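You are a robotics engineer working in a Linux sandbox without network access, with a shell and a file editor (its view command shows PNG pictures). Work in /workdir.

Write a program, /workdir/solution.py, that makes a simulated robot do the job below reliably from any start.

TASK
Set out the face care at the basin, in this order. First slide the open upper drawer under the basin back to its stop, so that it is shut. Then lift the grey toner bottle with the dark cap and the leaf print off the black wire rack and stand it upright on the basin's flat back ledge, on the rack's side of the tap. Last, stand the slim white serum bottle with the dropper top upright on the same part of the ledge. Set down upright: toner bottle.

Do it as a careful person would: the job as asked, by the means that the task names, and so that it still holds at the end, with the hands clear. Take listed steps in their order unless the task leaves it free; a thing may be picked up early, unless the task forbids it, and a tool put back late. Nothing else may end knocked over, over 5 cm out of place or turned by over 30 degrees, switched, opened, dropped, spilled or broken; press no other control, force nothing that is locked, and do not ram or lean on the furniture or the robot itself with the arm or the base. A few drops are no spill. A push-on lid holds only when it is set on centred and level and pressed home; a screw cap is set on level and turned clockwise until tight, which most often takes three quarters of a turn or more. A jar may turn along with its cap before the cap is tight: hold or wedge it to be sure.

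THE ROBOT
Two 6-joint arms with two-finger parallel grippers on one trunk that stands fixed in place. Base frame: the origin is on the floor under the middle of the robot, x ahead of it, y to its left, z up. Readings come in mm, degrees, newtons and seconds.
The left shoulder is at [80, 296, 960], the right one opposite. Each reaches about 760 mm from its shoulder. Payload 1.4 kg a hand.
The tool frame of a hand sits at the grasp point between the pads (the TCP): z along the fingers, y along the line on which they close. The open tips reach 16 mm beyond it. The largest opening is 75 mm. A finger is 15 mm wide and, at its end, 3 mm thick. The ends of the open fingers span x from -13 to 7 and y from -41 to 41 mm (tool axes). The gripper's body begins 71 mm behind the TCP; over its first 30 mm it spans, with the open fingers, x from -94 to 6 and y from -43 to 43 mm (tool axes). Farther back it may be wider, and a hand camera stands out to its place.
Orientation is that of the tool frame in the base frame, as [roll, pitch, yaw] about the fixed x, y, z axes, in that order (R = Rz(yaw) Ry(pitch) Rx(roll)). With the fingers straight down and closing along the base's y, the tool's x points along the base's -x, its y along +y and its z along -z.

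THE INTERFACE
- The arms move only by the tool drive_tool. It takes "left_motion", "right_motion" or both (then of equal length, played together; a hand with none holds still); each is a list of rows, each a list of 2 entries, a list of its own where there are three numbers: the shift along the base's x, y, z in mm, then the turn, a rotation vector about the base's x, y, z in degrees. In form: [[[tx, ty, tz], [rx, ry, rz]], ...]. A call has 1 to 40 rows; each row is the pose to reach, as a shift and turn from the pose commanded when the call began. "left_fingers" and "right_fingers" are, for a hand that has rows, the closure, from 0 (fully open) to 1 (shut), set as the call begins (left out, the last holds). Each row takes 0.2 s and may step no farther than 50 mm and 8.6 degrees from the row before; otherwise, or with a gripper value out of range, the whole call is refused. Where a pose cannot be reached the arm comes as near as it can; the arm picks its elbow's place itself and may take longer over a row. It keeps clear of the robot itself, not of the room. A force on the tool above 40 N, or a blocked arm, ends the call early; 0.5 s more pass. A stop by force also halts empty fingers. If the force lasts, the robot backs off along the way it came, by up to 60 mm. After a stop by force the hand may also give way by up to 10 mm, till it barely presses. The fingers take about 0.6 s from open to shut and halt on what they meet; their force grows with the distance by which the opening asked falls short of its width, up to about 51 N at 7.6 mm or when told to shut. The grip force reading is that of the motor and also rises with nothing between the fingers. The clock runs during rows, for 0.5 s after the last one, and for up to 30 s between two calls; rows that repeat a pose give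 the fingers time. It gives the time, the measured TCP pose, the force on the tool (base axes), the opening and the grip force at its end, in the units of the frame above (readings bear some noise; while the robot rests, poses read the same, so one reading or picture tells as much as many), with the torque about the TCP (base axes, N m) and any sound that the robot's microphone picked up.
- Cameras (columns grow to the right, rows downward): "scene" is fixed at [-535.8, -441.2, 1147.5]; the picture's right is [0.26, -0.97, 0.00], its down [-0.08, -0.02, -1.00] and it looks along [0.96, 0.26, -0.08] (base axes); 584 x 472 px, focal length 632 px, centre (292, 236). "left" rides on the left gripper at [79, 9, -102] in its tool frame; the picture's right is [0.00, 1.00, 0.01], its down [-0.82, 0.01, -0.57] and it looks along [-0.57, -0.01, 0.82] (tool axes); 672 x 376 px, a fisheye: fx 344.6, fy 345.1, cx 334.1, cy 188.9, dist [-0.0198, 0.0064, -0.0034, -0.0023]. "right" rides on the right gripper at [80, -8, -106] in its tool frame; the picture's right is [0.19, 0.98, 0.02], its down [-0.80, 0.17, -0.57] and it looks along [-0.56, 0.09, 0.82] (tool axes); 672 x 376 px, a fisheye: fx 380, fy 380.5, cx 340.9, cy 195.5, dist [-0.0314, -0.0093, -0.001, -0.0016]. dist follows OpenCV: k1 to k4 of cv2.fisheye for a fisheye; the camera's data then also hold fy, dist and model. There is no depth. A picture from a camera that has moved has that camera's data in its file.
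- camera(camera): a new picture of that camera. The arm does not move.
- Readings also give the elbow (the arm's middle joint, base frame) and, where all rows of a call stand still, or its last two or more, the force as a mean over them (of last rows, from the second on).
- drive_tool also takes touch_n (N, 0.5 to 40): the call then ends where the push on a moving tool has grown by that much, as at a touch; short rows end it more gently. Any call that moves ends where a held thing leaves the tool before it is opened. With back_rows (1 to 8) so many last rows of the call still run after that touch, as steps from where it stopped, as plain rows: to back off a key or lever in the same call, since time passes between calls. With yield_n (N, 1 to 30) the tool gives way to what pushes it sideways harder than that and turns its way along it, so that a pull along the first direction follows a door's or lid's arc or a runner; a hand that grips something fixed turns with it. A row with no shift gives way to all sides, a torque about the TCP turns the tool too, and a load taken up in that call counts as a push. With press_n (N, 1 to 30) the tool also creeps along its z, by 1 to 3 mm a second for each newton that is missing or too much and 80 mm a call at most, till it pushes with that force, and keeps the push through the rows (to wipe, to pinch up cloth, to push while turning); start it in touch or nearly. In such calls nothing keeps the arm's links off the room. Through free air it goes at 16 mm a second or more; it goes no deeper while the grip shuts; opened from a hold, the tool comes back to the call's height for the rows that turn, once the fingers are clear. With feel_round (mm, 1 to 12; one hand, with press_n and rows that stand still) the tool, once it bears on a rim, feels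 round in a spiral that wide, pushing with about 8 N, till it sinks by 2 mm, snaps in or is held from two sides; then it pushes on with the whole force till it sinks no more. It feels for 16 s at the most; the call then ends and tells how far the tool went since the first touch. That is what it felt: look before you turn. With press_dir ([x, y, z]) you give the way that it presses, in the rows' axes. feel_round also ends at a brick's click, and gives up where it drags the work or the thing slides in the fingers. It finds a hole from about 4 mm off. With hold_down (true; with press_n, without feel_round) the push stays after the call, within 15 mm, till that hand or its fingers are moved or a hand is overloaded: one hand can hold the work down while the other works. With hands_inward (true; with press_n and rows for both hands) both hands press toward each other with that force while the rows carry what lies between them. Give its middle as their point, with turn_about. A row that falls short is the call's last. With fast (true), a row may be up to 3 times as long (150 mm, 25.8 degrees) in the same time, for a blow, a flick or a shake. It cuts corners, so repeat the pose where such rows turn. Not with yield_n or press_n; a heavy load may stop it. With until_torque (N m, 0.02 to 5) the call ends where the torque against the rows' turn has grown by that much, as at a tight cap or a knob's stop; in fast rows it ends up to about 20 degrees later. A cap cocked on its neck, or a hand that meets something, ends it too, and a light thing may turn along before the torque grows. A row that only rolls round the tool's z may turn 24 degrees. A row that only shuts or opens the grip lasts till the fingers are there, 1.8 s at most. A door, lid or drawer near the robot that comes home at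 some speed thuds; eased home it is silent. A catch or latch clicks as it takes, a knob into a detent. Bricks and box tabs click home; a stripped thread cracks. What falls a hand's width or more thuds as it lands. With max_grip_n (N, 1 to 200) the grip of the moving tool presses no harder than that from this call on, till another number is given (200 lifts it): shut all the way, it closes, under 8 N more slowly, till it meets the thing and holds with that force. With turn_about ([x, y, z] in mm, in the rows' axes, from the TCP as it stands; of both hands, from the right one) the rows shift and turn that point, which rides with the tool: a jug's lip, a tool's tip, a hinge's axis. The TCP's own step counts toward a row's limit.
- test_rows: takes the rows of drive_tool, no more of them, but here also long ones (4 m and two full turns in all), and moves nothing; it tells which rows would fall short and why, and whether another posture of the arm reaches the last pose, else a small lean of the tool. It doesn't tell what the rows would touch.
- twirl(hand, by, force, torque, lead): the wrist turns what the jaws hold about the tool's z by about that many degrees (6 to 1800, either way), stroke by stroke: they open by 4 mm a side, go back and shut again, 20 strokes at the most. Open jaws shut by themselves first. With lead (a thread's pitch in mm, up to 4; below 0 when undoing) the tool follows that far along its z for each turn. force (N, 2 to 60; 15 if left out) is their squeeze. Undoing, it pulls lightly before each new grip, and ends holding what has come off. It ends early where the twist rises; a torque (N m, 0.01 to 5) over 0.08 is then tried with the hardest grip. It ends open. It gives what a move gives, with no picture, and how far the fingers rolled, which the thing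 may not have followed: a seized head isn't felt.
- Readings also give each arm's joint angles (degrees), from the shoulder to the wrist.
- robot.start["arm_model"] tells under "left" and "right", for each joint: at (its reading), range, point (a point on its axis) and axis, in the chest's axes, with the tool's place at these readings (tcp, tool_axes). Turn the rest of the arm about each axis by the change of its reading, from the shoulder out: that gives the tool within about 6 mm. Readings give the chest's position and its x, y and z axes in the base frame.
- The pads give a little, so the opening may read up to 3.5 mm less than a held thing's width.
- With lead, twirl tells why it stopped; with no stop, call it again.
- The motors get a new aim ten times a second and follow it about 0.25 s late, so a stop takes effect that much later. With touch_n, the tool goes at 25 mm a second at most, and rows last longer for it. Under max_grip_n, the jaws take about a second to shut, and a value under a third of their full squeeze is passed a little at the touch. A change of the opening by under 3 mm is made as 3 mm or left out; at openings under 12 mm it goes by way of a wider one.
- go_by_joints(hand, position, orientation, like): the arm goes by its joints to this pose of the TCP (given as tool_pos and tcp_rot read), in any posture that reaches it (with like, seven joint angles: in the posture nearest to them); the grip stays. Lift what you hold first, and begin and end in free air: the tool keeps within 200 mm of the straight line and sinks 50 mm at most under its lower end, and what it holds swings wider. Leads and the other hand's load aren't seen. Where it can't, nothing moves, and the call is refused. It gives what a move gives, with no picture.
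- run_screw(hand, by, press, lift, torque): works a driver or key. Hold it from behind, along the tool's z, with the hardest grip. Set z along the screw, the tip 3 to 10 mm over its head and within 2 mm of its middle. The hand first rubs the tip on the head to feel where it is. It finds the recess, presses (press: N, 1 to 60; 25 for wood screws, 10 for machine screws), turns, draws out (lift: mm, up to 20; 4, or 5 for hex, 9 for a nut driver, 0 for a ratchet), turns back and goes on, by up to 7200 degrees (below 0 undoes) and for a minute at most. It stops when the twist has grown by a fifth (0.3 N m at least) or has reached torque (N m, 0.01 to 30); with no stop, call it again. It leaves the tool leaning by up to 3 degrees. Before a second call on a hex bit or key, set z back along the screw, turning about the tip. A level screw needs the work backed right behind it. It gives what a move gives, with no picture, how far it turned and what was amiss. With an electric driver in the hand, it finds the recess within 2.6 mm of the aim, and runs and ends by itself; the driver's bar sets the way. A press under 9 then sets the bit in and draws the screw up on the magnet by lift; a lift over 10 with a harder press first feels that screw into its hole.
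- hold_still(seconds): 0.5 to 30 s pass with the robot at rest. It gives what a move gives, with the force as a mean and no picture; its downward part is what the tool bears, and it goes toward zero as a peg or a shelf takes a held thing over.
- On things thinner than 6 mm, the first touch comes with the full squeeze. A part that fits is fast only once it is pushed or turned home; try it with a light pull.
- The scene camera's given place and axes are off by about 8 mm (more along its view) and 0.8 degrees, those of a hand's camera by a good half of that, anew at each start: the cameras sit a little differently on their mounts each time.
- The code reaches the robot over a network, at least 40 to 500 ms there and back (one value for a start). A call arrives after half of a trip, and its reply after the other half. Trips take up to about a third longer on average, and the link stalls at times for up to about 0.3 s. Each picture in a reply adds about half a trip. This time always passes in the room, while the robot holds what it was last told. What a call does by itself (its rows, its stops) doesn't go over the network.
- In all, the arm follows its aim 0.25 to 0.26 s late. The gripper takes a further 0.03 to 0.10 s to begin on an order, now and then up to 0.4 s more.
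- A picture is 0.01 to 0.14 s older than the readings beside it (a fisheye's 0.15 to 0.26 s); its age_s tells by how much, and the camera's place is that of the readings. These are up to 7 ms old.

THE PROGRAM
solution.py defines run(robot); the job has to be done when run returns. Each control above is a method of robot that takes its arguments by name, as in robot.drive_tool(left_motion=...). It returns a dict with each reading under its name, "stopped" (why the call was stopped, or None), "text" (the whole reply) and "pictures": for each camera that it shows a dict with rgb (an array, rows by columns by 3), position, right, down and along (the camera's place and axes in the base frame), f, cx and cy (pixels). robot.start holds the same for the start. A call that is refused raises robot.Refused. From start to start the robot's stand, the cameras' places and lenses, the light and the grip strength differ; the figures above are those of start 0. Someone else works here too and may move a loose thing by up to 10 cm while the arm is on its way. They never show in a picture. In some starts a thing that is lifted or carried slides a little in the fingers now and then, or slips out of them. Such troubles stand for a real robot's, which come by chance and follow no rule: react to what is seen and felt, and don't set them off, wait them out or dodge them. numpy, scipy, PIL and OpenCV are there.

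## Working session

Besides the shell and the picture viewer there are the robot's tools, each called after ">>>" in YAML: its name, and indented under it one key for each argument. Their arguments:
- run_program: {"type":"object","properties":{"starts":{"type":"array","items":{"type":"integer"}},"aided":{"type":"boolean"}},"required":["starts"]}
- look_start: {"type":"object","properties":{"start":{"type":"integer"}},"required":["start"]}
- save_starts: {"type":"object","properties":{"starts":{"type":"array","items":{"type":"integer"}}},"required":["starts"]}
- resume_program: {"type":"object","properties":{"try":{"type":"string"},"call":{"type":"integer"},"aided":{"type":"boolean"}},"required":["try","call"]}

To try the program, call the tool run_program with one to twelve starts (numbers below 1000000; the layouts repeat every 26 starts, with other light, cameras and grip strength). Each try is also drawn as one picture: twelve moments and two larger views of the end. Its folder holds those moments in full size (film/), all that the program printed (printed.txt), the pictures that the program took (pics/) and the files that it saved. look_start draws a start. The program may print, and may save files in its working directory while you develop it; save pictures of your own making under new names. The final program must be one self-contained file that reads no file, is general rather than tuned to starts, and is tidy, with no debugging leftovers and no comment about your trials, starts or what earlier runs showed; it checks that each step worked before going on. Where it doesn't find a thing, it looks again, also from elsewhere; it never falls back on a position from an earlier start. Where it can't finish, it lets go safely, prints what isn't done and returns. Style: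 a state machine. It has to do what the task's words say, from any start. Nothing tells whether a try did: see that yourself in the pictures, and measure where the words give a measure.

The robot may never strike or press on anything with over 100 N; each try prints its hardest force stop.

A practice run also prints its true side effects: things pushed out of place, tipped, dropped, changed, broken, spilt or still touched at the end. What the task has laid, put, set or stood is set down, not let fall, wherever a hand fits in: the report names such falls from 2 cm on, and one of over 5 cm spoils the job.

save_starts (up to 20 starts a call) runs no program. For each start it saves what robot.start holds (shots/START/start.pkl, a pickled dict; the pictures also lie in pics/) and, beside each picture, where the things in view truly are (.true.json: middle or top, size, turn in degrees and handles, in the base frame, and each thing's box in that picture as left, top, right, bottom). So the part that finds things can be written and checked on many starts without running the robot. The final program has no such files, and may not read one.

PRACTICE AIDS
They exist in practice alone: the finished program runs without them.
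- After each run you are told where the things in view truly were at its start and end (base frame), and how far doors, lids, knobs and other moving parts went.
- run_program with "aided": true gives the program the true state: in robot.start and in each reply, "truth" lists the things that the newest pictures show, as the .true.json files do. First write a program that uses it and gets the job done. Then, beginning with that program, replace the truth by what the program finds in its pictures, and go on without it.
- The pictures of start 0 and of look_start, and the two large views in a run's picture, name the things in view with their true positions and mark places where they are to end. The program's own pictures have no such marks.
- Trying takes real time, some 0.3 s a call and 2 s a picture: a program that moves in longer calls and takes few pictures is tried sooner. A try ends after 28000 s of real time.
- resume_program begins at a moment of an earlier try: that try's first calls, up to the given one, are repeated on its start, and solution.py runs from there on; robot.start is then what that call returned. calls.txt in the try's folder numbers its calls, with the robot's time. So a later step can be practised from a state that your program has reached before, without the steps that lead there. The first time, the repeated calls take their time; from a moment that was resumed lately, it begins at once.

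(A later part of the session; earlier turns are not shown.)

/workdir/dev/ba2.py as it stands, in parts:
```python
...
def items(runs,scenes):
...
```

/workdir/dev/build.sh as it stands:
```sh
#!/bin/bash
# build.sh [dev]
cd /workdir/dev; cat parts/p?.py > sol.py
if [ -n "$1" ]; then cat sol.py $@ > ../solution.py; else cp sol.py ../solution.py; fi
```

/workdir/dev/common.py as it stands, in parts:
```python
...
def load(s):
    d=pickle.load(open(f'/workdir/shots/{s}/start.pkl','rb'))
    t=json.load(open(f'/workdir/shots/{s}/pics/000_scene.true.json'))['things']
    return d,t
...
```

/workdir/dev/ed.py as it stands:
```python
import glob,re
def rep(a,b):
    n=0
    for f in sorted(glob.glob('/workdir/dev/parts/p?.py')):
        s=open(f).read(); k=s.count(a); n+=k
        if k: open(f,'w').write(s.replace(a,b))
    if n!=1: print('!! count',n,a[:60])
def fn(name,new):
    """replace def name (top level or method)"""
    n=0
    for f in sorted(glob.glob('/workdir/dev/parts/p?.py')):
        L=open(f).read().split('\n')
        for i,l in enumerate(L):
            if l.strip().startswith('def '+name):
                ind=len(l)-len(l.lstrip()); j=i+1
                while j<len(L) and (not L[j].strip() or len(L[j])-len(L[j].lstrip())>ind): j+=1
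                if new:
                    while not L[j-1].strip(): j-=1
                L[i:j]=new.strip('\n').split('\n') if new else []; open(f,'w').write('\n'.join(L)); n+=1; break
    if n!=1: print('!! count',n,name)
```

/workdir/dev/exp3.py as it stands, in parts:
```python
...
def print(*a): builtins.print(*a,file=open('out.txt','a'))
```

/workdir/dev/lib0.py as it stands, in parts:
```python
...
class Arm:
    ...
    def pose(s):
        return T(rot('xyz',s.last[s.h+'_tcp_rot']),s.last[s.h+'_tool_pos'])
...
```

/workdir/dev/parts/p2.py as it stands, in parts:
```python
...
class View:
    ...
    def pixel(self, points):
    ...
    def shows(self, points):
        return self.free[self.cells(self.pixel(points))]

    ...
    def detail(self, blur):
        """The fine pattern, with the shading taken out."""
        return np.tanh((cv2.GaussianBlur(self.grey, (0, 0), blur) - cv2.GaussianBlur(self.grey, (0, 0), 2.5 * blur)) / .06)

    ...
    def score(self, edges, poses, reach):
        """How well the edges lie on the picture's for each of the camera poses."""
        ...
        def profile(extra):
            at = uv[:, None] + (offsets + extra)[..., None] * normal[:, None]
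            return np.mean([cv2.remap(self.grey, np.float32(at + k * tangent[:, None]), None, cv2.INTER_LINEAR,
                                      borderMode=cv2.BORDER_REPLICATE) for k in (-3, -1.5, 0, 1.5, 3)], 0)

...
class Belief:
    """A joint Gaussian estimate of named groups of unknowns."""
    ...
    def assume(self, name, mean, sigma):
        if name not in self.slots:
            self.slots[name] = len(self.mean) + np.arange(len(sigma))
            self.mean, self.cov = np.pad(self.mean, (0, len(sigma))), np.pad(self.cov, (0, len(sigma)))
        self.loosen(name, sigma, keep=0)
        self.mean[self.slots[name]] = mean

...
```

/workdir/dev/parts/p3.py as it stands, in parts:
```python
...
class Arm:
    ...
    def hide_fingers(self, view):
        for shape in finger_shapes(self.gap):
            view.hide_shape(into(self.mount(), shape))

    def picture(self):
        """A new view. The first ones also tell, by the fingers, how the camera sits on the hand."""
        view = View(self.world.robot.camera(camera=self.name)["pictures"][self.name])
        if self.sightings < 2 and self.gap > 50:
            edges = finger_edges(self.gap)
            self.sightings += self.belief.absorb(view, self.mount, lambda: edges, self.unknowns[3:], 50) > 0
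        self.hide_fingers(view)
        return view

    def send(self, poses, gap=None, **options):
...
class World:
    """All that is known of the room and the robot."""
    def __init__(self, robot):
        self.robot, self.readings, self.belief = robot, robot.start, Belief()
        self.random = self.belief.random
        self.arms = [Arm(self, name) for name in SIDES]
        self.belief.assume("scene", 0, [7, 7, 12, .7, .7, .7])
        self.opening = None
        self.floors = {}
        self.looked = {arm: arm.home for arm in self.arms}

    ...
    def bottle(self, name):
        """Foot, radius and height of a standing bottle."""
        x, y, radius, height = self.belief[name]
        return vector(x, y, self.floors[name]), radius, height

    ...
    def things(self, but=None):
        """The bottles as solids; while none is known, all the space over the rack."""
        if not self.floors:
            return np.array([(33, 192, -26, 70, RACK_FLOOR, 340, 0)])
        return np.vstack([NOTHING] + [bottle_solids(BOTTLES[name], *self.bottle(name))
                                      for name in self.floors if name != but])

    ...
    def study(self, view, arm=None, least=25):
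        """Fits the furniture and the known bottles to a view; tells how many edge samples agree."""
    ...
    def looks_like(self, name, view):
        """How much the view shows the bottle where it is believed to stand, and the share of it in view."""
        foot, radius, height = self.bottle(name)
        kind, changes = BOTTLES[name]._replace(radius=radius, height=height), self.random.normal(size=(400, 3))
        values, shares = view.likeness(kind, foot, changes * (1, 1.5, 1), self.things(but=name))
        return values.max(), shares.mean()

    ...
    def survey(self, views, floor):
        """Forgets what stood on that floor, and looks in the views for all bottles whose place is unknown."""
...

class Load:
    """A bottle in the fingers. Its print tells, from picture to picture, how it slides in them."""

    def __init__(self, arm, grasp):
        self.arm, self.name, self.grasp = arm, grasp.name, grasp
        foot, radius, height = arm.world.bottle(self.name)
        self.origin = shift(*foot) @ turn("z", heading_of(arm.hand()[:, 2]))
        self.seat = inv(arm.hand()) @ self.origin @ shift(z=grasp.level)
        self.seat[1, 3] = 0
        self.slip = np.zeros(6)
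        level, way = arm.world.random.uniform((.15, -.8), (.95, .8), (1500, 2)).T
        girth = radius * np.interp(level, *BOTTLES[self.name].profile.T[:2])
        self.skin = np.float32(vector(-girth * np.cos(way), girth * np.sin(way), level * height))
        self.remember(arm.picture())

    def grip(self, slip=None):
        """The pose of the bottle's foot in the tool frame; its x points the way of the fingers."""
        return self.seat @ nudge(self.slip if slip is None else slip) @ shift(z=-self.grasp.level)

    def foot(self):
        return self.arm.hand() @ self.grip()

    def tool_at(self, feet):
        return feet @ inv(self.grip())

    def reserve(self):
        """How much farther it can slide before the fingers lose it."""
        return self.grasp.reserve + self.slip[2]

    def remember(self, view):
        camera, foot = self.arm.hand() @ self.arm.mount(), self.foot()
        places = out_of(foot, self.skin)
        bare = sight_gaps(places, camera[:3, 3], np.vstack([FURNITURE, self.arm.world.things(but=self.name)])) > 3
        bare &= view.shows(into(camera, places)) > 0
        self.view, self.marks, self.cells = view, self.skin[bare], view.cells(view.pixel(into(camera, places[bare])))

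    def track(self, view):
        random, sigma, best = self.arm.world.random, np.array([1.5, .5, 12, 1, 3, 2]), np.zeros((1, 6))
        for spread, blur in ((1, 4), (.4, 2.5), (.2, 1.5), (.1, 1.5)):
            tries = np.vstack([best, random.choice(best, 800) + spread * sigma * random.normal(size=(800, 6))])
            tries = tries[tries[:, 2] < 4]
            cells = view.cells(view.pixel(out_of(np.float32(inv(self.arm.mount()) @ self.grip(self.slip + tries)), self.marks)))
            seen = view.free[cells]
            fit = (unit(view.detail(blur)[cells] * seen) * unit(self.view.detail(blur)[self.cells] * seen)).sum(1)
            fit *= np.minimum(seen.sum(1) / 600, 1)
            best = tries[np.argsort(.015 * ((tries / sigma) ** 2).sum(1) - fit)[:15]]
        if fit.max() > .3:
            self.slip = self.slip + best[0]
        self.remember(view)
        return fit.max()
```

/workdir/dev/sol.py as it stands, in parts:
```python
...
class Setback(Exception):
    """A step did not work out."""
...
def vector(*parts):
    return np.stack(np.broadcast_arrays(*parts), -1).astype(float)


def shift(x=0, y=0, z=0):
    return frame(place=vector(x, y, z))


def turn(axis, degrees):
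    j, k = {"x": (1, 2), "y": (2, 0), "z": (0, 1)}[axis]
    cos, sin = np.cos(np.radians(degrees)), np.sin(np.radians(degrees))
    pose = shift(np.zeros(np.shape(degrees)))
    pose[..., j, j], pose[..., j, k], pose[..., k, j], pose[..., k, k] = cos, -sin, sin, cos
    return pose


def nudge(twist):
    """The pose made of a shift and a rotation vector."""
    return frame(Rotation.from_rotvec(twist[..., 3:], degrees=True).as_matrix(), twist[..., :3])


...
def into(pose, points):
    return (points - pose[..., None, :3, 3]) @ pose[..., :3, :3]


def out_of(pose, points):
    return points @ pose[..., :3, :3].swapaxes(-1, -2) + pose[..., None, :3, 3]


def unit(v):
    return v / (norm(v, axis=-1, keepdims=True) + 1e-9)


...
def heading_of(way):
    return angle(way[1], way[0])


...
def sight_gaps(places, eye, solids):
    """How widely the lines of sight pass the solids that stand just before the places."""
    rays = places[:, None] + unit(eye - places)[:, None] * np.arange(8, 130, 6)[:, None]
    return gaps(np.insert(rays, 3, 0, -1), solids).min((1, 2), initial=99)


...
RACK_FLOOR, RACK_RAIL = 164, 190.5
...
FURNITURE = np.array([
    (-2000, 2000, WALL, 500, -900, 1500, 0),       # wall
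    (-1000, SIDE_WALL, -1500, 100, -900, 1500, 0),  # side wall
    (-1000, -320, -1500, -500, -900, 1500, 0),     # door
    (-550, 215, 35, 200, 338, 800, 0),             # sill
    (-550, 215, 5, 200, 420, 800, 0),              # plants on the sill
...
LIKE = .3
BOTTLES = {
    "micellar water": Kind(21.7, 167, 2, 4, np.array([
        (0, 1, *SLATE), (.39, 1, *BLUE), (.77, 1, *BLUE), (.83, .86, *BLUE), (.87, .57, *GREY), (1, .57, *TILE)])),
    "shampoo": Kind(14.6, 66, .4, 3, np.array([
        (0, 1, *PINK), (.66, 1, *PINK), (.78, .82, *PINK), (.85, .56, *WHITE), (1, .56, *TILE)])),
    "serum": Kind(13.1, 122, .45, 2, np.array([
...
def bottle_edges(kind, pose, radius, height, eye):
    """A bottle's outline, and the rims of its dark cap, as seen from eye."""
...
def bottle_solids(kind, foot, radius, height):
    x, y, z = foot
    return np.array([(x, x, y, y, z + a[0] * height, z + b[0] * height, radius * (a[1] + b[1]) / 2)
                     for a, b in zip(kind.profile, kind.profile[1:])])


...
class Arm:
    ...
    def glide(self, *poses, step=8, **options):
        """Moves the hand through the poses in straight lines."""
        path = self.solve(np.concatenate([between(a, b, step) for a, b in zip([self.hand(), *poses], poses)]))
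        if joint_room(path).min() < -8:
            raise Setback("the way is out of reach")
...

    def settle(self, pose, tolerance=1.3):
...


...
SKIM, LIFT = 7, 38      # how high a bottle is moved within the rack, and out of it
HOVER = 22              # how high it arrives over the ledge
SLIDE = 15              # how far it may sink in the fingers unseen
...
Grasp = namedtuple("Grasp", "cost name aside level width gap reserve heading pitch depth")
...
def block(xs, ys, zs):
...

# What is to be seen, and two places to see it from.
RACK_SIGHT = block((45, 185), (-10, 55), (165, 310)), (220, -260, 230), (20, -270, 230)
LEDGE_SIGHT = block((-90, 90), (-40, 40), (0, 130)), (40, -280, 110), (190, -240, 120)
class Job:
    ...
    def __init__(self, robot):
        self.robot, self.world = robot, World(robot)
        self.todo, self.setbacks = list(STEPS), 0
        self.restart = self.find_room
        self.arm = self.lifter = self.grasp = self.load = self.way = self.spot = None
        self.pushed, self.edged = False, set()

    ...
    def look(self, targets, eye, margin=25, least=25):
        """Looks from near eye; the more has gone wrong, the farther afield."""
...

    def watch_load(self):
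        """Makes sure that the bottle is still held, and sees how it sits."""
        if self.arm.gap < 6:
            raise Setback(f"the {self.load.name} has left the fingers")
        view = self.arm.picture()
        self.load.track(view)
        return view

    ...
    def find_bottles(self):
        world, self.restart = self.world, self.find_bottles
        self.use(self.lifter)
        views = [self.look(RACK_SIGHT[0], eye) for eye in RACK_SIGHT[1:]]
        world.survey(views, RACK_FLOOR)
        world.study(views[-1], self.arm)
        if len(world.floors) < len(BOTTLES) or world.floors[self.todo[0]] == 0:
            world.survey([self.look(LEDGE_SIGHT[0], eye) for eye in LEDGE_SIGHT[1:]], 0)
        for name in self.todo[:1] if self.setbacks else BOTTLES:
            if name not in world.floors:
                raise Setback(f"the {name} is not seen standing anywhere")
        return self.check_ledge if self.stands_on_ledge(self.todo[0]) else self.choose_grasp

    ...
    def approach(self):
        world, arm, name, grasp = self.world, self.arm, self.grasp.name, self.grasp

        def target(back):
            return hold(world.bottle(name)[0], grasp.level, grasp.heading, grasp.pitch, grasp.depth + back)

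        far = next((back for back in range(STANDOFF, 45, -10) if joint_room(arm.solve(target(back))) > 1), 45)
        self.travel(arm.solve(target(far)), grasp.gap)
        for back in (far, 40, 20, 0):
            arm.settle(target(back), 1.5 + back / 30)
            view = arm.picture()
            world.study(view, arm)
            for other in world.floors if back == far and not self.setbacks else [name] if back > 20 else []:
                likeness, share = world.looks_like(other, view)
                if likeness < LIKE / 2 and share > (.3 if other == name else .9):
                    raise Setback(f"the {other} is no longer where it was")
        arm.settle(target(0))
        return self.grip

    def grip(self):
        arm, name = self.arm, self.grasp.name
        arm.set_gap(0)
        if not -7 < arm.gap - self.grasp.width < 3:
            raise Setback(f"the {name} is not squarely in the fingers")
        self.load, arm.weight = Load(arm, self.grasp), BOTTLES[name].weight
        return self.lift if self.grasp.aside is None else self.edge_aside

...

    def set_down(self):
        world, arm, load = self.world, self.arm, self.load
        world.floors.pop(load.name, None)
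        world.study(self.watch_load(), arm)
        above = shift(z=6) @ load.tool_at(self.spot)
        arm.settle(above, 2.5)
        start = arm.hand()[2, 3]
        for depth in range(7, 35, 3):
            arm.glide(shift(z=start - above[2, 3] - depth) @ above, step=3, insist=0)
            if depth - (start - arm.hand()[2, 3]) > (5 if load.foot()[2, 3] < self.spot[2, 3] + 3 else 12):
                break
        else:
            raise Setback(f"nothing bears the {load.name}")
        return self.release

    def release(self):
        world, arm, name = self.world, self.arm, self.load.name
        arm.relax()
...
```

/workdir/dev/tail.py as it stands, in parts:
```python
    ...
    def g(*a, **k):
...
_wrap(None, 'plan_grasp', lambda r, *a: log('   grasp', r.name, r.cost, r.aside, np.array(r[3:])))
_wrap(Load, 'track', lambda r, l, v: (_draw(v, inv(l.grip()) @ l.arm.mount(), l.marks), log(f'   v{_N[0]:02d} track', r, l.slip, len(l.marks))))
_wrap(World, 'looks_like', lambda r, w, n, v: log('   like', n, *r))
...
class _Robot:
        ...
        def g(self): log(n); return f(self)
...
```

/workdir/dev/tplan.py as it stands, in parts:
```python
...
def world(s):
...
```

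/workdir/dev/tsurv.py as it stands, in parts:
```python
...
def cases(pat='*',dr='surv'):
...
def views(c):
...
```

```bash
cd /workdir/dev && rm trk/012*; python3 ttrk.py
```

```text
013.17#0 lif t 106 p -6 true 1 old 0 5.0 0.24 0.14 | -12.0 0.48 0.45 | 5.0 0.7 0.61
013.17#1 set t 106 p -6 true 3 old 0 5.0 0.34 0.11 | -14.0 0.41 0.33 | 5.0 0.64 0.5
..013.9#0 lif t 111 p -9 true -2 old 0 4.0 0.27 0.19 | -18.0 0.34 0.27 | 2.0 0.53 0.38
013.9#1 set t 111 p -9 true -2 old 0 4.0 0.32 0.28 | 1.0 0.34 0.29 | 1.0 0.62 0.37
...014.28#1 lif t 47 p 9 true 1 old 0 2.0 0.26 0.22 | -59.0 0.28 0.28 | -30.0 0.46 0.41
014.28#2 set t 47 p 9 true 0 old -0 -38.0 0.29 0.28 | -32.0 0.31 0.3 | -38.0 0.58 0.49
014.28#3 lif s 44 p 0 true 1 old -0 3.0 0.19 0.13 | -37.0 0.22 0.18 | 4.0 0.33 0.31
..014.31#1 lif t 46 p 21 true -1 old 0 1.0 0.3 0.24 | -27.0 0.42 0.29 | -25.0 0.62 0.47
014.31#2 set t 46 p 21 true 0 old 0 1.0 0.3 0.24 | -27.0 0.46 0.34 | -23.0 0.67 0.51
014.31#3 lif s 44 p 12 true -0 old 0 2.0 0.24 0.14 | -21.0 0.24 0.19 | 2.0 0.43 0.38
..014.32#1 lif t 50 p 12 true -1 old 0 -23.0 0.2 0.2 | -25.0 0.33 0.27 | -23.0 0.53 0.4
014.32#2 set t 50 p 12 true -6 old -5 -31.0 0.24 0.19 | -32.0 0.43 0.36 | -31.0 0.66 0.48
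014.32#3 lif s 44 p 18 true -0 old 0 1.0 0.22 0.16 | -48.0 0.2 0.17 | 1.0 0.37 0.35
014.32#4 set s 44 p 18 true -28 old -8 -29.0 0.23 0.14 | -30.0 0.18 0.13 | -29.0 0.4 0.27
.014.34#1 lif t 49 p 6 true -4 old 0 0.0 0.27 0.16 | -60.0 0.36 0.27 | 0.0 0.5 0.44
014.34#2 set t 49 p 6 true -2 old -4 1.0 0.35 0.22 | -37.0 0.35 0.35 | -37.0 0.55 0.47
014.34#3 lif s 44 p 0 true -1 old 0 2.0 0.2 0.15 | -32.0 0.26 0.23 | 1.0 0.39 0.33
..014.35#2 lif t 50 p -6 true -0 old 0 0.0 0.23 0.16 | -59.0 0.36 0.28 | -43.0 0.42 0.4
014.35#3 set t 50 p -6 true -1 old 0 -40.0 0.17 0.16 | -57.0 0.35 0.28 | -44.0 0.43 0.39
014.35#4 lif s 44 p 9 true 0 old 0 3.0 0.2 0.11 | -44.0 0.27 0.21 | 1.0 0.38 0.37
..014.36#1 lif t 49 p 15 true -0 old 0 -1.0 0.18 0.18 | -25.0 0.28 0.22 | -27.0 0.46 0.34
014.36#2 set t 49 p 15 true 0 old 0 -28.0 0.19 0.19 | -25.0 0.4 0.32 | -26.0 0.58 0.43
014.36#3 lif s 44 p 3 true -27 old -26 -27.0 0.32 0.14 | -26.0 0.29 0.19 | -24.0 0.6 0.3
014.36#4 set s 44 p 3 true -27 old -26 -25.0 0.32 0.13 | -26.0 0.29 0.2 | -26.0 0.6 0.32
014.36#5 lif s 44 p 0 true -40 old -22 -38.0 0.09 0.06 | -35.0 0.25 0.18 | -35.0 0.34 0.22
014.36#6 set s 44 p 0 true -40 old -22 -35.0 0.09 0.06 | -36.0 0.26 0.18 | -35.0 0.35 0.22
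014.36#7 lif s 44 p 0 true 0 old 0 0.0 0.17 0.13 | -45.0 0.24 0.19 | -45.0 0.37 0.3
..014.37#1 lif t 44 p 21 true -28 old 0 -29.0 0.28 0.24 | -54.0 0.5 0.47 | -29.0 0.73 0.66
014.37#2 set t 44 p 21 true -29 old 0 -29.0 0.31 0.25 | -54.0 0.65 0.51 | -53.0 0.88 0.81
014.37#3 lif s 44 p 21 true 1 old 0 2.0 0.23 0.18 | -60.0 0.35 0.32 | -60.0 0.52 0.44
014.37#4 set s 44 p 21 true -2 old -2 -1.0 0.29 0.14 | -47.0 0.32 0.28 | -2.0 0.5 0.46
.014.39#1 lif t 47 p 9 true 0 old 0 3.0 0.24 0.21 | -45.0 0.32 0.32 | -29.0 0.5 0.42
014.39#2 set t 47 p 9 true 0 old -0 -37.0 0.23 0.22 | -36.0 0.35 0.3 | -37.0 0.58 0.46
014.39#3 lif s 44 p 0 true 1 old 0 5.0 0.26 0.17 | -43.0 0.25 0.23 | 2.0 0.44 0.34
..014.40#1 lif t 46 p 0 true -0 old 0 -44.0 0.18 0.18 | -60.0 0.29 0.27 | -44.0 0.45 0.37
014.40#2 set t 46 p 0 true 1 old 0 4.0 0.24 0.19 | -43.0 0.33 0.31 | -43.0 0.49 0.43
014.40#3 lif s 44 p 0 true -1 old 0 1.0 0.21 0.17 | -33.0 0.26 0.21 | 1.0 0.36 0.33
014.40#4 set s 44 p 0 true -0 old 0 5.0 0.29 0.25 | 0.0 0.42 0.14 | 0.0 0.7 0.22
014.45#0 set t 108 p -15 true -4 old 0 1.0 0.19 0.14 | -52.0 0.27 0.27 | 4.0 0.44 0.36
014.45#1 lif t 48 p 0 true 7 old 0 -12.0 0.15 0.14 | -46.0 0.28 0.21 | -46.0 0.34 0.26
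014.45#2 set t 48 p 0 true 8 old 3 -5.0 0.16 0.16 | -44.0 0.25 0.22 | -51.0 0.37 0.33
014.45#3 set s 83 p 3 true 1 old 0 -14.0 0.08 0.07 | 5.0 0.33 0.23 | 0.0 0.38 0.23
.014.45#5 set s 44 p 9 true 0 old -0 2.0 0.28 0.14 | -60.0 0.22 0.18 | 2.0 0.44 0.32
```

```bash
cd /workdir/dev && cat > ttrk2.py <<'E'
from tsurv import *
rng=np.random.default_rng(0); out=[]
for c in cases('*','trk'):
    n=c['name']; g=Grasp(*c['grasp'])
    if n not in ('toner','serum'): continue
    v0,v=views(c); _,_,r,h=c['after'][n][0]; kind=BOTTLES[n]._replace(radius=r,height=h)
    grip=lambda s:c['seat']@nudge(s)@shift(z=-g.level)
    t=c['true'][n]; tz=t[2]+t[4]/2-(c['hand']@grip(np.zeros(6))@shift(z=t[4]/2))[2,3]
    if c['id'] in('014.37#2','014.36#4','014.36#6') or c['id'].startswith('014.45'): continue
    zs=np.arange(-50,5,1.); T=np.repeat(zs,40)[:,None]*np.eye(6)[2]+rng.normal(size=(len(zs)*40,6))*(1.5,.5,.3,1,3,2)
    P=inv(grip(T))@c['mount']; eye=(inv(grip(np.zeros(6)))@c['mount'])[:3,3]
    e=bottle_edges(kind,np.eye(4),r,h,eye); S={}; red=lambda s:s.reshape(len(zs),-1).max(1)
    S['all']=red(v.score(e,P,5)/len(e)); e=e[e[:,2]>kind.profile[1,0]*h]; S['top']=red(v.score(e,P,5)/len(e))
    cells=v.cells(v.pixel(out_of(np.float32(inv(P)),c['marks']))); seen=v.free[cells]
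    for b in (2,4): S[f'p{b}']=red((unit(v.detail(b)[cells]*seen)*unit(v0.detail(b)[c['cells']]*seen)).sum(1)*np.sqrt(np.minimum(seen.sum(1)/600,1)))
    out.append((c['id'],c['state'][:3],n[0],int(g.level),len(c['marks']),tz,zs,S))
pickle.dump(out,open('/tmp/tk.pkl','wb'))
E
cat > ttrk3.py <<'E'
import pickle,numpy as np
for i,st,n,l,m,tz,zs,S in pickle.load(open('/tmp/tk.pkl','rb')):
    S['sum']=(S['p2']+S['p4'])/2+S['top']; o=[]; bad=0
    for k in('top','p2','p4','sum'):
        s=S[k]; j=s.argmax(); near=abs(zs-tz)<6; o.append('%d:%.2f/%.2f'%(zs[j],s[near].max(),s[abs(zs-tz)>9].max()))
    if tz<-8 or s[near].max()-s[abs(zs-tz)>9].max()<.12: print(i,st,n,l,m,round(tz),*o)
E
python3 ttrk2.py; python3 ttrk3.py
```

```text
014.28#1 lif t 47 0 1 4:0.25/0.22 -50:0.00/0.00 -50:0.00/0.00 4:0.25/0.22
014.32#1 lif t 50 0 -1 -21:0.21/0.22 -50:0.00/0.00 -50:0.00/0.00 -21:0.21/0.22
014.32#4 set s 44 1084 -28 -28:0.23/0.12 -29:0.44/0.39 -9:0.42/0.55 -29:0.63/0.51
014.36#3 lif s 44 958 -27 -23:0.30/0.14 -24:0.61/0.45 -24:0.74/0.43 -23:0.95/0.46
014.36#5 lif s 44 936 -40 -35:0.10/0.04 -22:0.50/0.58 -34:0.66/0.56 -35:0.68/0.61
014.37#1 lif t 44 265 -28 -28:0.31/0.25 -20:0.46/0.45 -26:0.42/0.38 -26:0.68/0.53
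014.40#1 lif t 46 0 0 -44:0.18/0.19 -50:0.00/0.00 -50:0.00/0.00 -44:0.18/0.19
```

```bash
cd /workdir/dev && cat > ttrk4.py <<'E'
from tsurv import *
rng=np.random.default_rng(0); out=[]; SV=list(cases('01[34]*'))
for c in cases('*','trk'):
    n=c['name']; g=Grasp(*c['grasp'])
    if n not in ('toner','serum') or c['state']!='lift' or c['id'].startswith('014.45'): continue
    sv=[s for s in SV if s['id'].split('#')[0]==c['id'].split('#')[0] and s['call']<c['call'] and s['floor']][-1]
    v0,v=views(c); x,y,r,h=c['after'][n][0]; kind=BOTTLES[n]._replace(radius=r,height=h)
    grip=lambda s:c['seat']@nudge(s)@shift(z=-g.level)
    t=c['true'][n]; tz=t[2]+t[4]/2-(c['hand']@grip(np.zeros(6))@shift(z=t[4]/2))[2,3]
    zs=np.arange(-50,5,1.); T=np.repeat(zs,40)[:,None]*np.eye(6)[2]+rng.normal(size=(len(zs)*40,6))*(1.5,.5,.3,1,3,4)
    P=inv(grip(T))@c['mount']; eye=(inv(grip(np.zeros(6)))@c['mount'])[:3,3]
    e=bottle_edges(kind,np.eye(4),r,h,eye); red=lambda s:s.reshape(len(zs),-1).max(1)
    e=e[e[:,2]>kind.profile[1,0]*h]; top=v.score(e,P,5)/len(e); o=[]; tot=0
    scr=np.vstack([FURNITURE]+[bottle_solids(BOTTLES[m],vector(*b[:2],f),*b[2:]) for m,(b,f) in c['after'].items() if m!=n and f is not None])
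    pl=out_of(shift(*sv['after'][n][0][:2],164)@turn('z',g.heading),c['skin'])
    def rep_(s): s=red(s); o.append('%d:%.2f/%.2f'%(zs[s.argmax()],s[abs(zs-tz)<6].max(),s[abs(zs-tz)>9].max()))
    for u in views(sv):
        ok=(sight_gaps(pl,u.pose[:3,3],scr)>3)&(u.shows(into(u.pose,pl))>0); c0=u.cells(u.pixel(into(u.pose,pl[ok])))
        cells=v.cells(v.pixel(out_of(np.float32(inv(P)),c['skin'][ok]))); seen=v.free[cells]
        s=(unit(v.detail(3)[cells]*seen)*unit(u.detail(1.2)[c0]*seen)).sum(1)*np.sqrt(np.minimum(seen.sum(1)/600,1)); rep_(s); tot=tot+s/2
    rep_(tot+top); print(c['id'],n[0],len(c['marks']),round(tz),*o)
E
python3 ttrk4.py
```

```text
013.17#0 t 704 1 -11:0.30/0.38 -10:0.38/0.41 2:0.47/0.42
013.17#2 s 1061 1 2:0.35/0.33 2:0.44/0.35 -2:0.61/0.40
013.9#0 t 656 -2 3:0.47/0.37 2:0.47/0.29 2:0.63/0.30
013.9#2 s 1088 0 3:0.33/0.32 1:0.36/0.32 0:0.51/0.36
014.28#1 t 0 1 2:0.36/0.31 -29:0.32/0.36 -1:0.49/0.44
014.28#3 s 1074 1 -1:0.41/0.28 -5:0.31/0.26 -3:0.45/0.32
014.31#1 t 71 -1 0:0.35/0.35 -2:0.38/0.29 -2:0.62/0.39
014.31#3 s 1051 0 -1:0.49/0.37 -24:0.31/0.32 -1:0.58/0.44
014.32#1 t 0 -1 -1:0.35/0.33 0:0.33/0.31 -2:0.48/0.34
014.32#3 s 843 0 2:0.42/0.26 1:0.36/0.28 1:0.51/0.31
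014.34#1 t 270 -4 0:0.47/0.26 -49:0.33/0.37 -1:0.65/0.38
014.34#3 s 1011 -1 1:0.47/0.41 3:0.42/0.27 3:0.62/0.39
014.35#2 t 701 0 -15:0.33/0.43 -10:0.32/0.33 1:0.50/0.42
014.35#4 s 1111 0 1:0.46/0.35 1:0.53/0.37 1:0.66/0.39
014.36#1 t 155 0 -1:0.41/0.28 -38:0.33/0.34 -3:0.53/0.36
014.36#3 s 958 -27 -26:0.60/0.29 -26:0.67/0.30 -26:0.86/0.35
014.36#5 s 936 -40 -41:0.53/0.44 -22:0.15/0.52 -25:0.14/0.42
014.36#7 s 828 0 -1:0.44/0.31 -26:0.31/0.35 -3:0.48/0.29
014.37#1 t 265 -28 -29:0.58/0.37 -50:0.49/0.52 -28:0.76/0.51
014.37#3 s 917 1 0:0.51/0.29 1:0.55/0.35 0:0.70/0.34
014.39#1 t 127 0 1:0.41/0.29 0:0.40/0.26 0:0.56/0.33
014.39#3 s 1028 1 1:0.50/0.23 -2:0.38/0.32 0:0.59/0.26
014.40#1 t 0 0 -2:0.29/0.27 -45:0.30/0.37 4:0.38/0.37
014.40#3 s 1112 -1 -4:0.36/0.28 -4:0.38/0.33 0:0.53/0.37
```

```bash
cd /workdir/dev && python3 - <<'E'
from ed import *
s=open('parts/p3.py').read(); a=s.index('class Load:')
s=s[:a]+'''class Load:
    """A bottle in the fingers. Its print and outline tell, in later pictures, how it slides in them."""

    def __init__(self, arm, grasp, views):
        self.arm, self.name, self.grasp = arm, grasp.name, grasp
        foot, radius, height = arm.world.bottle(self.name)
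        self.origin = shift(*foot) @ turn("z", heading_of(arm.hand()[:, 2]))
        self.seat = inv(arm.hand()) @ self.origin @ shift(z=grasp.level)
        self.seat[1, 3] = 0
        self.slip, kind = np.zeros(6), BOTTLES[self.name]
        outline = bottle_edges(kind, np.eye(4), radius, height, (inv(self.grip()) @ arm.mount())[:3, 3])
        self.outline = outline[outline[:, 2] > kind.profile[1, 0] * height]
        level, way = arm.world.random.uniform((.15, -.8), (.95, .8), (1500, 2)).T
        girth = radius * np.interp(level, *kind.profile.T[:2])
        self.skin = np.float32(vector(-girth * np.cos(way), girth * np.sin(way), level * height))
        self.pattern = np.zeros(len(self.skin))
        for view in views:
            self.remember(view, self.origin)
        self.remember(arm.picture(), self.foot())

    def grip(self, slip=None):
        """The pose of the bottle's foot in the tool frame; its x points the way of the fingers."""
        return self.seat @ nudge(self.slip if slip is None else slip) @ shift(z=-self.grasp.level)

    def foot(self):
        return self.arm.hand() @ self.grip()

    def tool_at(self, feet):
        return feet @ inv(self.grip())

    def reserve(self):
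        """How much farther it can slide before the fingers lose it."""
        return self.grasp.reserve + self.slip[2]

    def remember(self, view, foot):
        """Adds what the view shows of the print; the nearer it is, the more it counts."""
        places, eye = out_of(foot, self.skin), view.pose[:3, 3]
        bare = sight_gaps(places, eye, np.vstack([FURNITURE, self.arm.world.things(but=self.name)])) > 3
        cells, scale = view.cells(view.pixel(into(view.pose, places))), view.f / norm(places.mean(0) - eye)
        self.pattern += scale * view.detail(.8 * scale)[cells] * view.free[cells] * bare

    def track(self, view):
        random, sigma, best = self.arm.world.random, np.array([1.5, .5, 6, 1, 3, 3]), np.zeros((17, 6))
        best[:, 2] = np.linspace(-48, 0, 17) - self.slip[2]
        for spread, blur, count in ((1, 3.5, 2500), (.5, 2.5, 800), (.25, 2.5, 500), (.1, 2.5, 300)):
            tries = random.choice(best, count) + spread * sigma * random.normal(size=(count, 6))
            tries = tries[tries[:, 2] < 5 - self.slip[2]]
            cameras = np.float32(inv(self.grip(self.slip + tries)) @ self.arm.mount())
            cells = view.cells(view.pixel(into(cameras, self.skin)))
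            seen = view.free[cells] * (self.pattern != 0)
            fit = (unit(view.detail(blur)[cells] * seen) * unit(self.pattern * seen)).sum(1)
            fit = fit * np.minimum(seen.sum(1) / 600, 1) + view.score(self.outline, cameras, 5) / len(self.outline)
            best = tries[np.argsort(.02 * np.log1p((tries / sigma) ** 2).sum(1) - fit)[:20]]
        if fit.max() > .4:
            self.slip = self.slip + best[0]
            self.remember(view, self.foot())
        return fit.max()


'''
open('parts/p3.py','w').write(s)
rep('''        self.hide_fingers(view)
        return view''','''        self.hide_fingers(view)
        view.pose = self.hand() @ self.mount()
        return view''')
rep('''        self.belief.assume("scene", 0, [7, 7, 12, .7, .7, .7])
''','''        self.belief.assume("scene", 0, [7, 7, 12, .7, .7, .7])
        self.belief.assume("room", 0, [1000, 1000, 1000, 180])
''')
rep('self.load, arm.weight = Load(arm, self.grasp), BOTTLES[name].weight','self.load, arm.weight = Load(arm, self.grasp, self.views), BOTTLES[name].weight')
rep('''        views = [self.look(RACK_SIGHT[0], eye) for eye in RACK_SIGHT[1:]]
        world.survey(views, RACK_FLOOR)
        world.study(views[-1], self.arm)
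''','''        self.views = [self.look(RACK_SIGHT[0], eye) for eye in RACK_SIGHT[1:]]
        world.survey(self.views, RACK_FLOOR)
        world.study(self.views[-1], self.arm)
''')
rep('''# What is to be seen, and two places to see it from.
RACK_SIGHT = block((45, 185), (-10, 55), (165, 310)), (220, -260, 230), (20, -270, 230)''','''# What is to be seen, and places to see it from.
RACK_SIGHT = block((45, 185), (-10, 55), (165, 310)), (10, -270, 230), (230, -250, 230), (125, -200, 250)''')
rep('self.pushed, self.edged = False, set()','self.pushed, self.wary, self.edged, self.views = False, True, set(), []')
rep('''            for other in world.floors if back == far and not self.setbacks else [name] if back > 20 else []:
                likeness, share = world.looks_like(other, view)
                if likeness < LIKE / 2 and share > (.3 if other == name else .9):
                    raise Setback(f"the {other} is no longer where it was")
''','''            if back == far:
                self.confirm_places(view)
''')
rep('''    def watch_load(self):''','''    def confirm_places(self, view):
        """Any doubt that the bottles still stand where they did is worth one new survey."""
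        wary, self.wary = self.wary, False
        for name in self.world.floors if wary else [self.grasp.name]:
            likeness, share = self.world.looks_like(name, view)
            if share > .4 and likeness < (LIKE if wary and name == self.grasp.name else LIKE / 2):
                raise Setback(f"the {name} does not seem to be where it was")
        self.wary = True

    def watch_load(self):''')
E
sed -i "s/_wrap(World, 'locate'.*/_wrap(World, 'survey', lambda r, w, *a: log('   survey', *[f'{n[:3]}{w.belief[n][[0, 1, 3]]}' for n in w.floors]))/; s/l.marks), log/l.skin[l.pattern != 0]), log/; s/len(l.marks)/(l.pattern != 0).sum()/" tail.py
./build.sh tail.py; cat > ttrk5.py <<'E'
from tsurv import *
SV=list(cases('01[34]*')); L=None
class A:
    def hand(s): return s.h
    def mount(s): return s.m
    def picture(s): s.v.pose=s.h@s.m; return s.v
for c in cases('*','trk'):
    n=c['name']; g=Grasp(*c['grasp']); v0,v=views(c); t=c['true'][n]
    if L is None or not np.allclose(seat,c['seat']):
        sv=[s for s in SV if s['id'].split('#')[0]==c['id'].split('#')[0] and s['call']<c['call'] and s['floor']][-1]
        w=World.__new__(World); w.belief=Belief(); w.random=w.belief.random; w.floors={}
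        for m,(b,f) in c['after'].items(): w.floors[m]=164 if f is None else f; w.belief.assume(m,b,[1]*4)
        a=A(); a.world=w; a.m=c['mount']; seat=c['seat']; a.v=v0
        a.h=shift(*w.bottle(n)[0])@turn('z',g.heading)@shift(z=g.level)@inv(seat); L=Load(a,g,views(sv)); print('\n',c['id'],n[0],int(g.level),end=' ')
    a.h=c['hand']; a.v=v; f=L.track(a.picture())
    tz=t[2]+t[4]/2-(c['hand']@L.grip(np.zeros(6))@shift(z=t[4]/2))[2,3]
    print('| %d %d f%.2f x%.0f r%.0f,%.0f'%(round(tz),round(L.slip[2]),f,L.slip[0],L.slip[3],L.slip[4]),end=' ')
E
time python3 ttrk5.py
```

```text
 013.17#0 t 106 | 1 -2 f0.62 x-2 r1,-0 | 3 -3 f0.51 x-2 r1,1 
 013.17#2 s 44 | 1 0 f1.09 x-0 r0,1 | 0 2 f1.09 x1 r1,0 
 013.9#0 t 111 | -2 -2 f0.94 x-2 r-1,1 | -2 -1 f1.05 x-1 r-0,1 
 013.9#2 s 44 | 0 3 f0.98 x3 r-0,-1 | -1 4 f0.98 x3 r-0,-1 
 014.28#0 t 108 | 0 1 f0.73 x1 r-1,1 
 014.28#1 t 47 | 1 2 f0.53 x1 r-0,-2 | 0 2 f0.86 x1 r-0,-3 
 014.28#3 s 44 | 1 1 f0.98 x1 r-1,-0 | 0 2 f1.03 x2 r-0,-0 
 014.31#0 t 106 | -1 0 f1.33 x-1 r1,-1 
 014.31#1 t 46 | -1 0 f0.75 x1 r0,-0 | 0 1 f1.09 x2 r0,-1 
 014.31#3 s 44 | 0 0 f0.97 x1 r1,0 | 0 0 f1.08 x1 r1,0 
 014.32#0 t 110 | -1 0 f1.15 x0 r1,1 
 014.32#1 t 50 | -1 -1 f0.54 x1 r0,-2 | -6 -5 f0.87 x2 r0,-3 
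 014.32#3 s 44 | 0 1 f0.96 x1 r0,0 | -28 -28 f0.60 x1 r1,-1 
 014.34#0 t 109 | 0 1 f1.06 x1 r0,0 
 014.34#1 t 49 | -4 0 f0.69 x1 r0,-3 | -2 -3 f0.81 x2 r1,-1 
 014.34#3 s 44 | -1 1 f0.96 x1 r1,-0 | 0 1 f1.08 x1 r0,-1 
 014.35#0 m 149 | -1 2 f0.76 x1 r1,-1 
 014.35#1 t 111 | -1 -2 f1.10 x-2 r0,1 
 014.35#2 t 50 | 0 -1 f0.89 x-0 r-0,1 | -1 -2 f0.96 x-1 r1,1 
 014.35#4 s 44 | 0 1 f1.03 x1 r0,-0 | 0 1 f0.95 x1 r1,-1 
 014.36#0 t 111 | 0 3 f0.70 x-1 r1,-2 
 014.36#1 t 49 | 0 0 f0.70 x0 r0,-1 | 0 -1 f0.93 x-0 r0,-2 
 014.36#3 s 44 | -27 -27 f0.97 x-1 r0,-1 | -27 -27 f1.20 x-1 r0,-1 
 014.36#5 s 44 | -40 -21 f0.61 x0 r-0,5 | -40 -21 f0.88 x-0 r-0,5 
 014.36#7 s 44 | 0 -1 f0.69 x0 r1,-1 | 0 -2 f0.82 x-1 r-0,-1 
 014.37#0 t 104 | 0 0 f1.23 x-0 r1,2 
 014.37#1 t 44 | -28 -29 f0.67 x-0 r-0,1 | -29 -28 f0.99 x1 r0,1 
 014.37#3 s 44 | 1 0 f1.03 x0 r0,-1 | -2 -2 f1.05 x0 r0,-0 
 014.39#0 t 107 | 1 1 f0.89 x2 r0,-0 
 014.39#1 t 47 | 0 0 f0.58 x1 r0,-4 | 0 0 f0.80 x1 r-0,-4 
 014.39#3 s 44 | 1 2 f1.03 x2 r-1,-0 | 1 1 f1.03 x1 r-1,-0 
 014.40#0 t 107 | -1 1 f1.16 x1 r-0,-0 
 014.40#1 t 46 | 0 2 f0.44 x1 r0,-0 | 1 2 f1.01 x1 r1,-0 
 014.40#3 s 44 | -1 0 f0.99 x0 r0,0 | 0 0 f1.02 x-0 r0,0 
 014.45#0 t 108 | -4 0 f0.42 x1 r0,3 
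 014.45#1 t 48 | 7 0 f0.32 x0 r0,0 | 8 -51 f0.51 x0 r-3,-4 
 014.45#3 s 83 | 1 1 f0.88 x-0 r-0,-2 
 014.45#4 s 44 | 0 1 f1.04 x2 r0,-1 | 0 2 f0.71 x2 r2,-2 
real	1m1.223s
user	0m57.586s
sys	0m2.957s
```

```bash
cd /workdir/dev && grep -n "^lift" -A14 ../runs/014_start36/out.txt | cut -c1-170 | sed -n '17,20p;33,48p'
```

```text
175:lift
176- 101 t275 r 6 [166.4 -6.1 248.8 79.1 3.3 0.1] F [1 0 -4] g 23.60 foot [167.2 -3.2 207.3] true[-0.3 -4.5 -26.8] 
177- v39 track 0.66 [-0.7 0.2 -25.6 -0.7 0.9 -1.9] 1339
178-set_down
232:lift
233- 134 t361 r 7 [165.4 -12.5 251.6 87.2 0.1 -0.4] F [-1 -1 -3] g 15.20 sertilt 4 foot [166. -3.3 209.7] true[0.1 -6.7 -40.2] 
234- v54 track 0.54 [0.4 0.1 -21.7 0.2 3.9 0.5] 991
235-set_down
236- v55 track 0.98 [0.4 0.1 -21.7 0.2 3.9 0.5] 991
237- v56 n 89 jump [0.3 -0.2 0.2] to[-50.8 1.8 20.1 120.6]
238- 137 t366 r 5 [169.6 -1.5 245. 84. -4.9 1.8] F [1 -1 4] g 15.20 sertilt 10 foot [168.4 10.9 182.4] true[0.1 -6.9 -16.8] 
239- 138 t367 r 3 [169.8 -0.6 244.9 83.7 -5.4 1.6] F [0 0 4] g 15.20 sertilt 10 foot [168.9 12.3 182.4] true[-0. -6.4 -16.8] 
240- 139 t369 r 3 [170.5 -0.3 244.7 83.6 -5.4 2.2] F [1 -2 3] g 15.20 sertilt 10 foot [169. 12.7 182.2] true[-0.1 -7.4 -16.6] 
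241- 140 t370 r 3 [170.5 -0.1 244.5 83.6 -5.3 2. ] F [1 -2 4] g 15.20 sertilt 10 foot [169.2 12.7 182. ] true[-0.8 -6.8 -16.4] 
242- 141 t372 r 3 [169.8 1. 244.5 83.4 -4.7 0.8] F [2 -2 2] g 15.20 sertilt 9 foot [169.8 13. 181.8] true[-0.1 -6.6 -16.3] 
243- 142 t374 r 4 [170. 1. 244.4 83.5 -4.8 1.2] F [0 0 5] g 15.20 sertilt 9 foot [169.5 13.1 181.7] true[-0.3 -6.5 -16.2] 
244- 143 t376 r 5 [170. 1. 244.3 83.5 -5. 1.3] F [-1 1 6] g 15.20 sertilt 10 foot [169.5 13.4 181.7] true[-0.3 -6.5 -16.2] 
245-release
246- 144 t377 r 1 [170.3 1.3 245.6 83.4 -5.2 1.6] F [2 -1 -1] g 15.20 sertilt 10 foot [169.5 14. 183. ] true[-0.6 -6.9 -17.4] 
--
```

```bash
cd /workdir/dev && python3 - <<'E'
from ed import *
fn('track(','''
    def track(self, view):
        """Finds the slip. Fingers that have closed farther tell that it has gone past the reserve."""
        random, sigma, reserve = self.arm.world.random, np.array([1.5, .5, 6, 1, 2, 3]), self.grasp.reserve
        low, high = (-reserve, 4) if self.arm.gap > self.gap - 3 else (-reserve - 25, 8 - reserve)
        best = np.tile(self.slip, (17, 1))
        best[:, 2] = np.linspace(low, high, 17)
        for spread, blur, count in ((1, 3.5, 2000), (.5, 2.5, 800), (.25, 2.5, 500), (.1, 2.5, 300)):
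            slips = random.choice(best, count) + spread * sigma * random.normal(size=(count, 6))
            slips[:, 2] = slips[:, 2].clip(low, high)
            cameras = np.float32(inv(self.grip(slips)) @ self.arm.mount())
            cells = view.cells(view.pixel(into(cameras, self.skin)))
            seen = view.free[cells] * (self.pattern != 0)
            fit = (unit(view.detail(blur)[cells] * seen) * unit(self.pattern * seen)).sum(1)
            fit = fit * np.minimum(seen.sum(1) / 600, 1) + view.score(self.outline, cameras, 5) / len(self.outline)
            best = slips[np.argsort(.03 * np.minimum(((slips - self.slip) / sigma) ** 2, 3).sum(1) - fit)[:20]]
        if fit.max() > .4 or self.slip[2] > high:
            self.slip = best[0]
            self.remember(view, self.foot())
        return fit.max()
''')
rep('self.arm, self.name, self.grasp = arm, grasp.name, grasp','self.arm, self.name, self.grasp, self.gap = arm, grasp.name, grasp, arm.gap')
fn('set_down(','''
    def set_down(self):
        world, arm, load = self.world, self.arm, self.load
        world.floors.pop(load.name, None)
        world.study(self.watch_load(), arm)
        down = load.tool_at(self.spot)
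        height = np.clip(arm.hand()[2, 3] - down[2, 3], SKIM, HOVER)
        arm.settle(shift(z=height) @ down, 2.5)
        lag = arm.hand()[2, 3] - down[2, 3] - height
        while height > load.slip[2] - 30:
            height -= np.clip(height / 2, 3, 10)
            arm.glide(shift(z=height) @ down, step=3, insist=0)
            left = arm.hand()[2, 3] - down[2, 3]
            if left - height - max(lag, 0) > (5 if left < 3 else 12):
                return self.release
        raise Setback(f"nothing bears the {load.name}")
''')
rep('HOVER = 22 ','HOVER = 30 ')
E
./build.sh tail.py; sed -i "s/a=A(); a.world=w;/a=A(); a.gap=30; a.world=w;/; s/    a.h=c\['hand'\]; a.v=v;/    a.gap=20 if c['id'] in('014.36#5','014.36#6') else 30; a.h=c['hand']; a.v=v;/" ttrk5.py; python3 ttrk5.py | grep -E " -[12345][0-9] |r.*,-?[3-9]|014.45"; grep -n "^carry" -A1 ../runs/014_start32/out.txt | cut -c1-120
```

```text
 014.32#3 s 44 | 0 0 f0.97 x0 r0,-0 | -28 -28 f0.59 x-0 r1,-1 
 014.36#3 s 44 | -27 -26 f0.95 x-1 r-0,-1 | -27 -27 f1.19 x-2 r0,-0 
 014.36#5 s 44 | -40 -24 f0.50 x-0 r0,0 | -40 -24 f0.85 x-0 r-0,1 
 014.37#1 t 44 | -28 -29 f0.67 x0 r0,1 | -29 -29 f0.98 x0 r-0,0 
 014.45#0 t 108 | -4 0 f0.39 x0 r0,0 
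 014.45#1 t 48 | 7 0 f0.16 x0 r0,0 | 8 0 f0.25 x0 r0,0 
 014.45#3 s 83 | 1 0 f0.87 x0 r0,0 
 014.45#4 s 44 | 0 0 f1.03 x0 r0,-0 | 0 0 f0.67 x0 r0,0 
120:carry
121- 74 t157 r 34 [-49.2 7.5 77.2 98.5 11.3 0.2] F [8 -5 -1] g 36.20 foot [-49.7 10.7 26.9] true[-0.4 -4.7 -5.9] 
--
177:carry
178- 112 t228 r 45 [10.4 -16.6 73.2 77.1 17.4 1.4] F [9 -5 0] g 24.00 sertilt 2 foot [10.5 -13. 29.1] true[-1. -6.3 -27.
```

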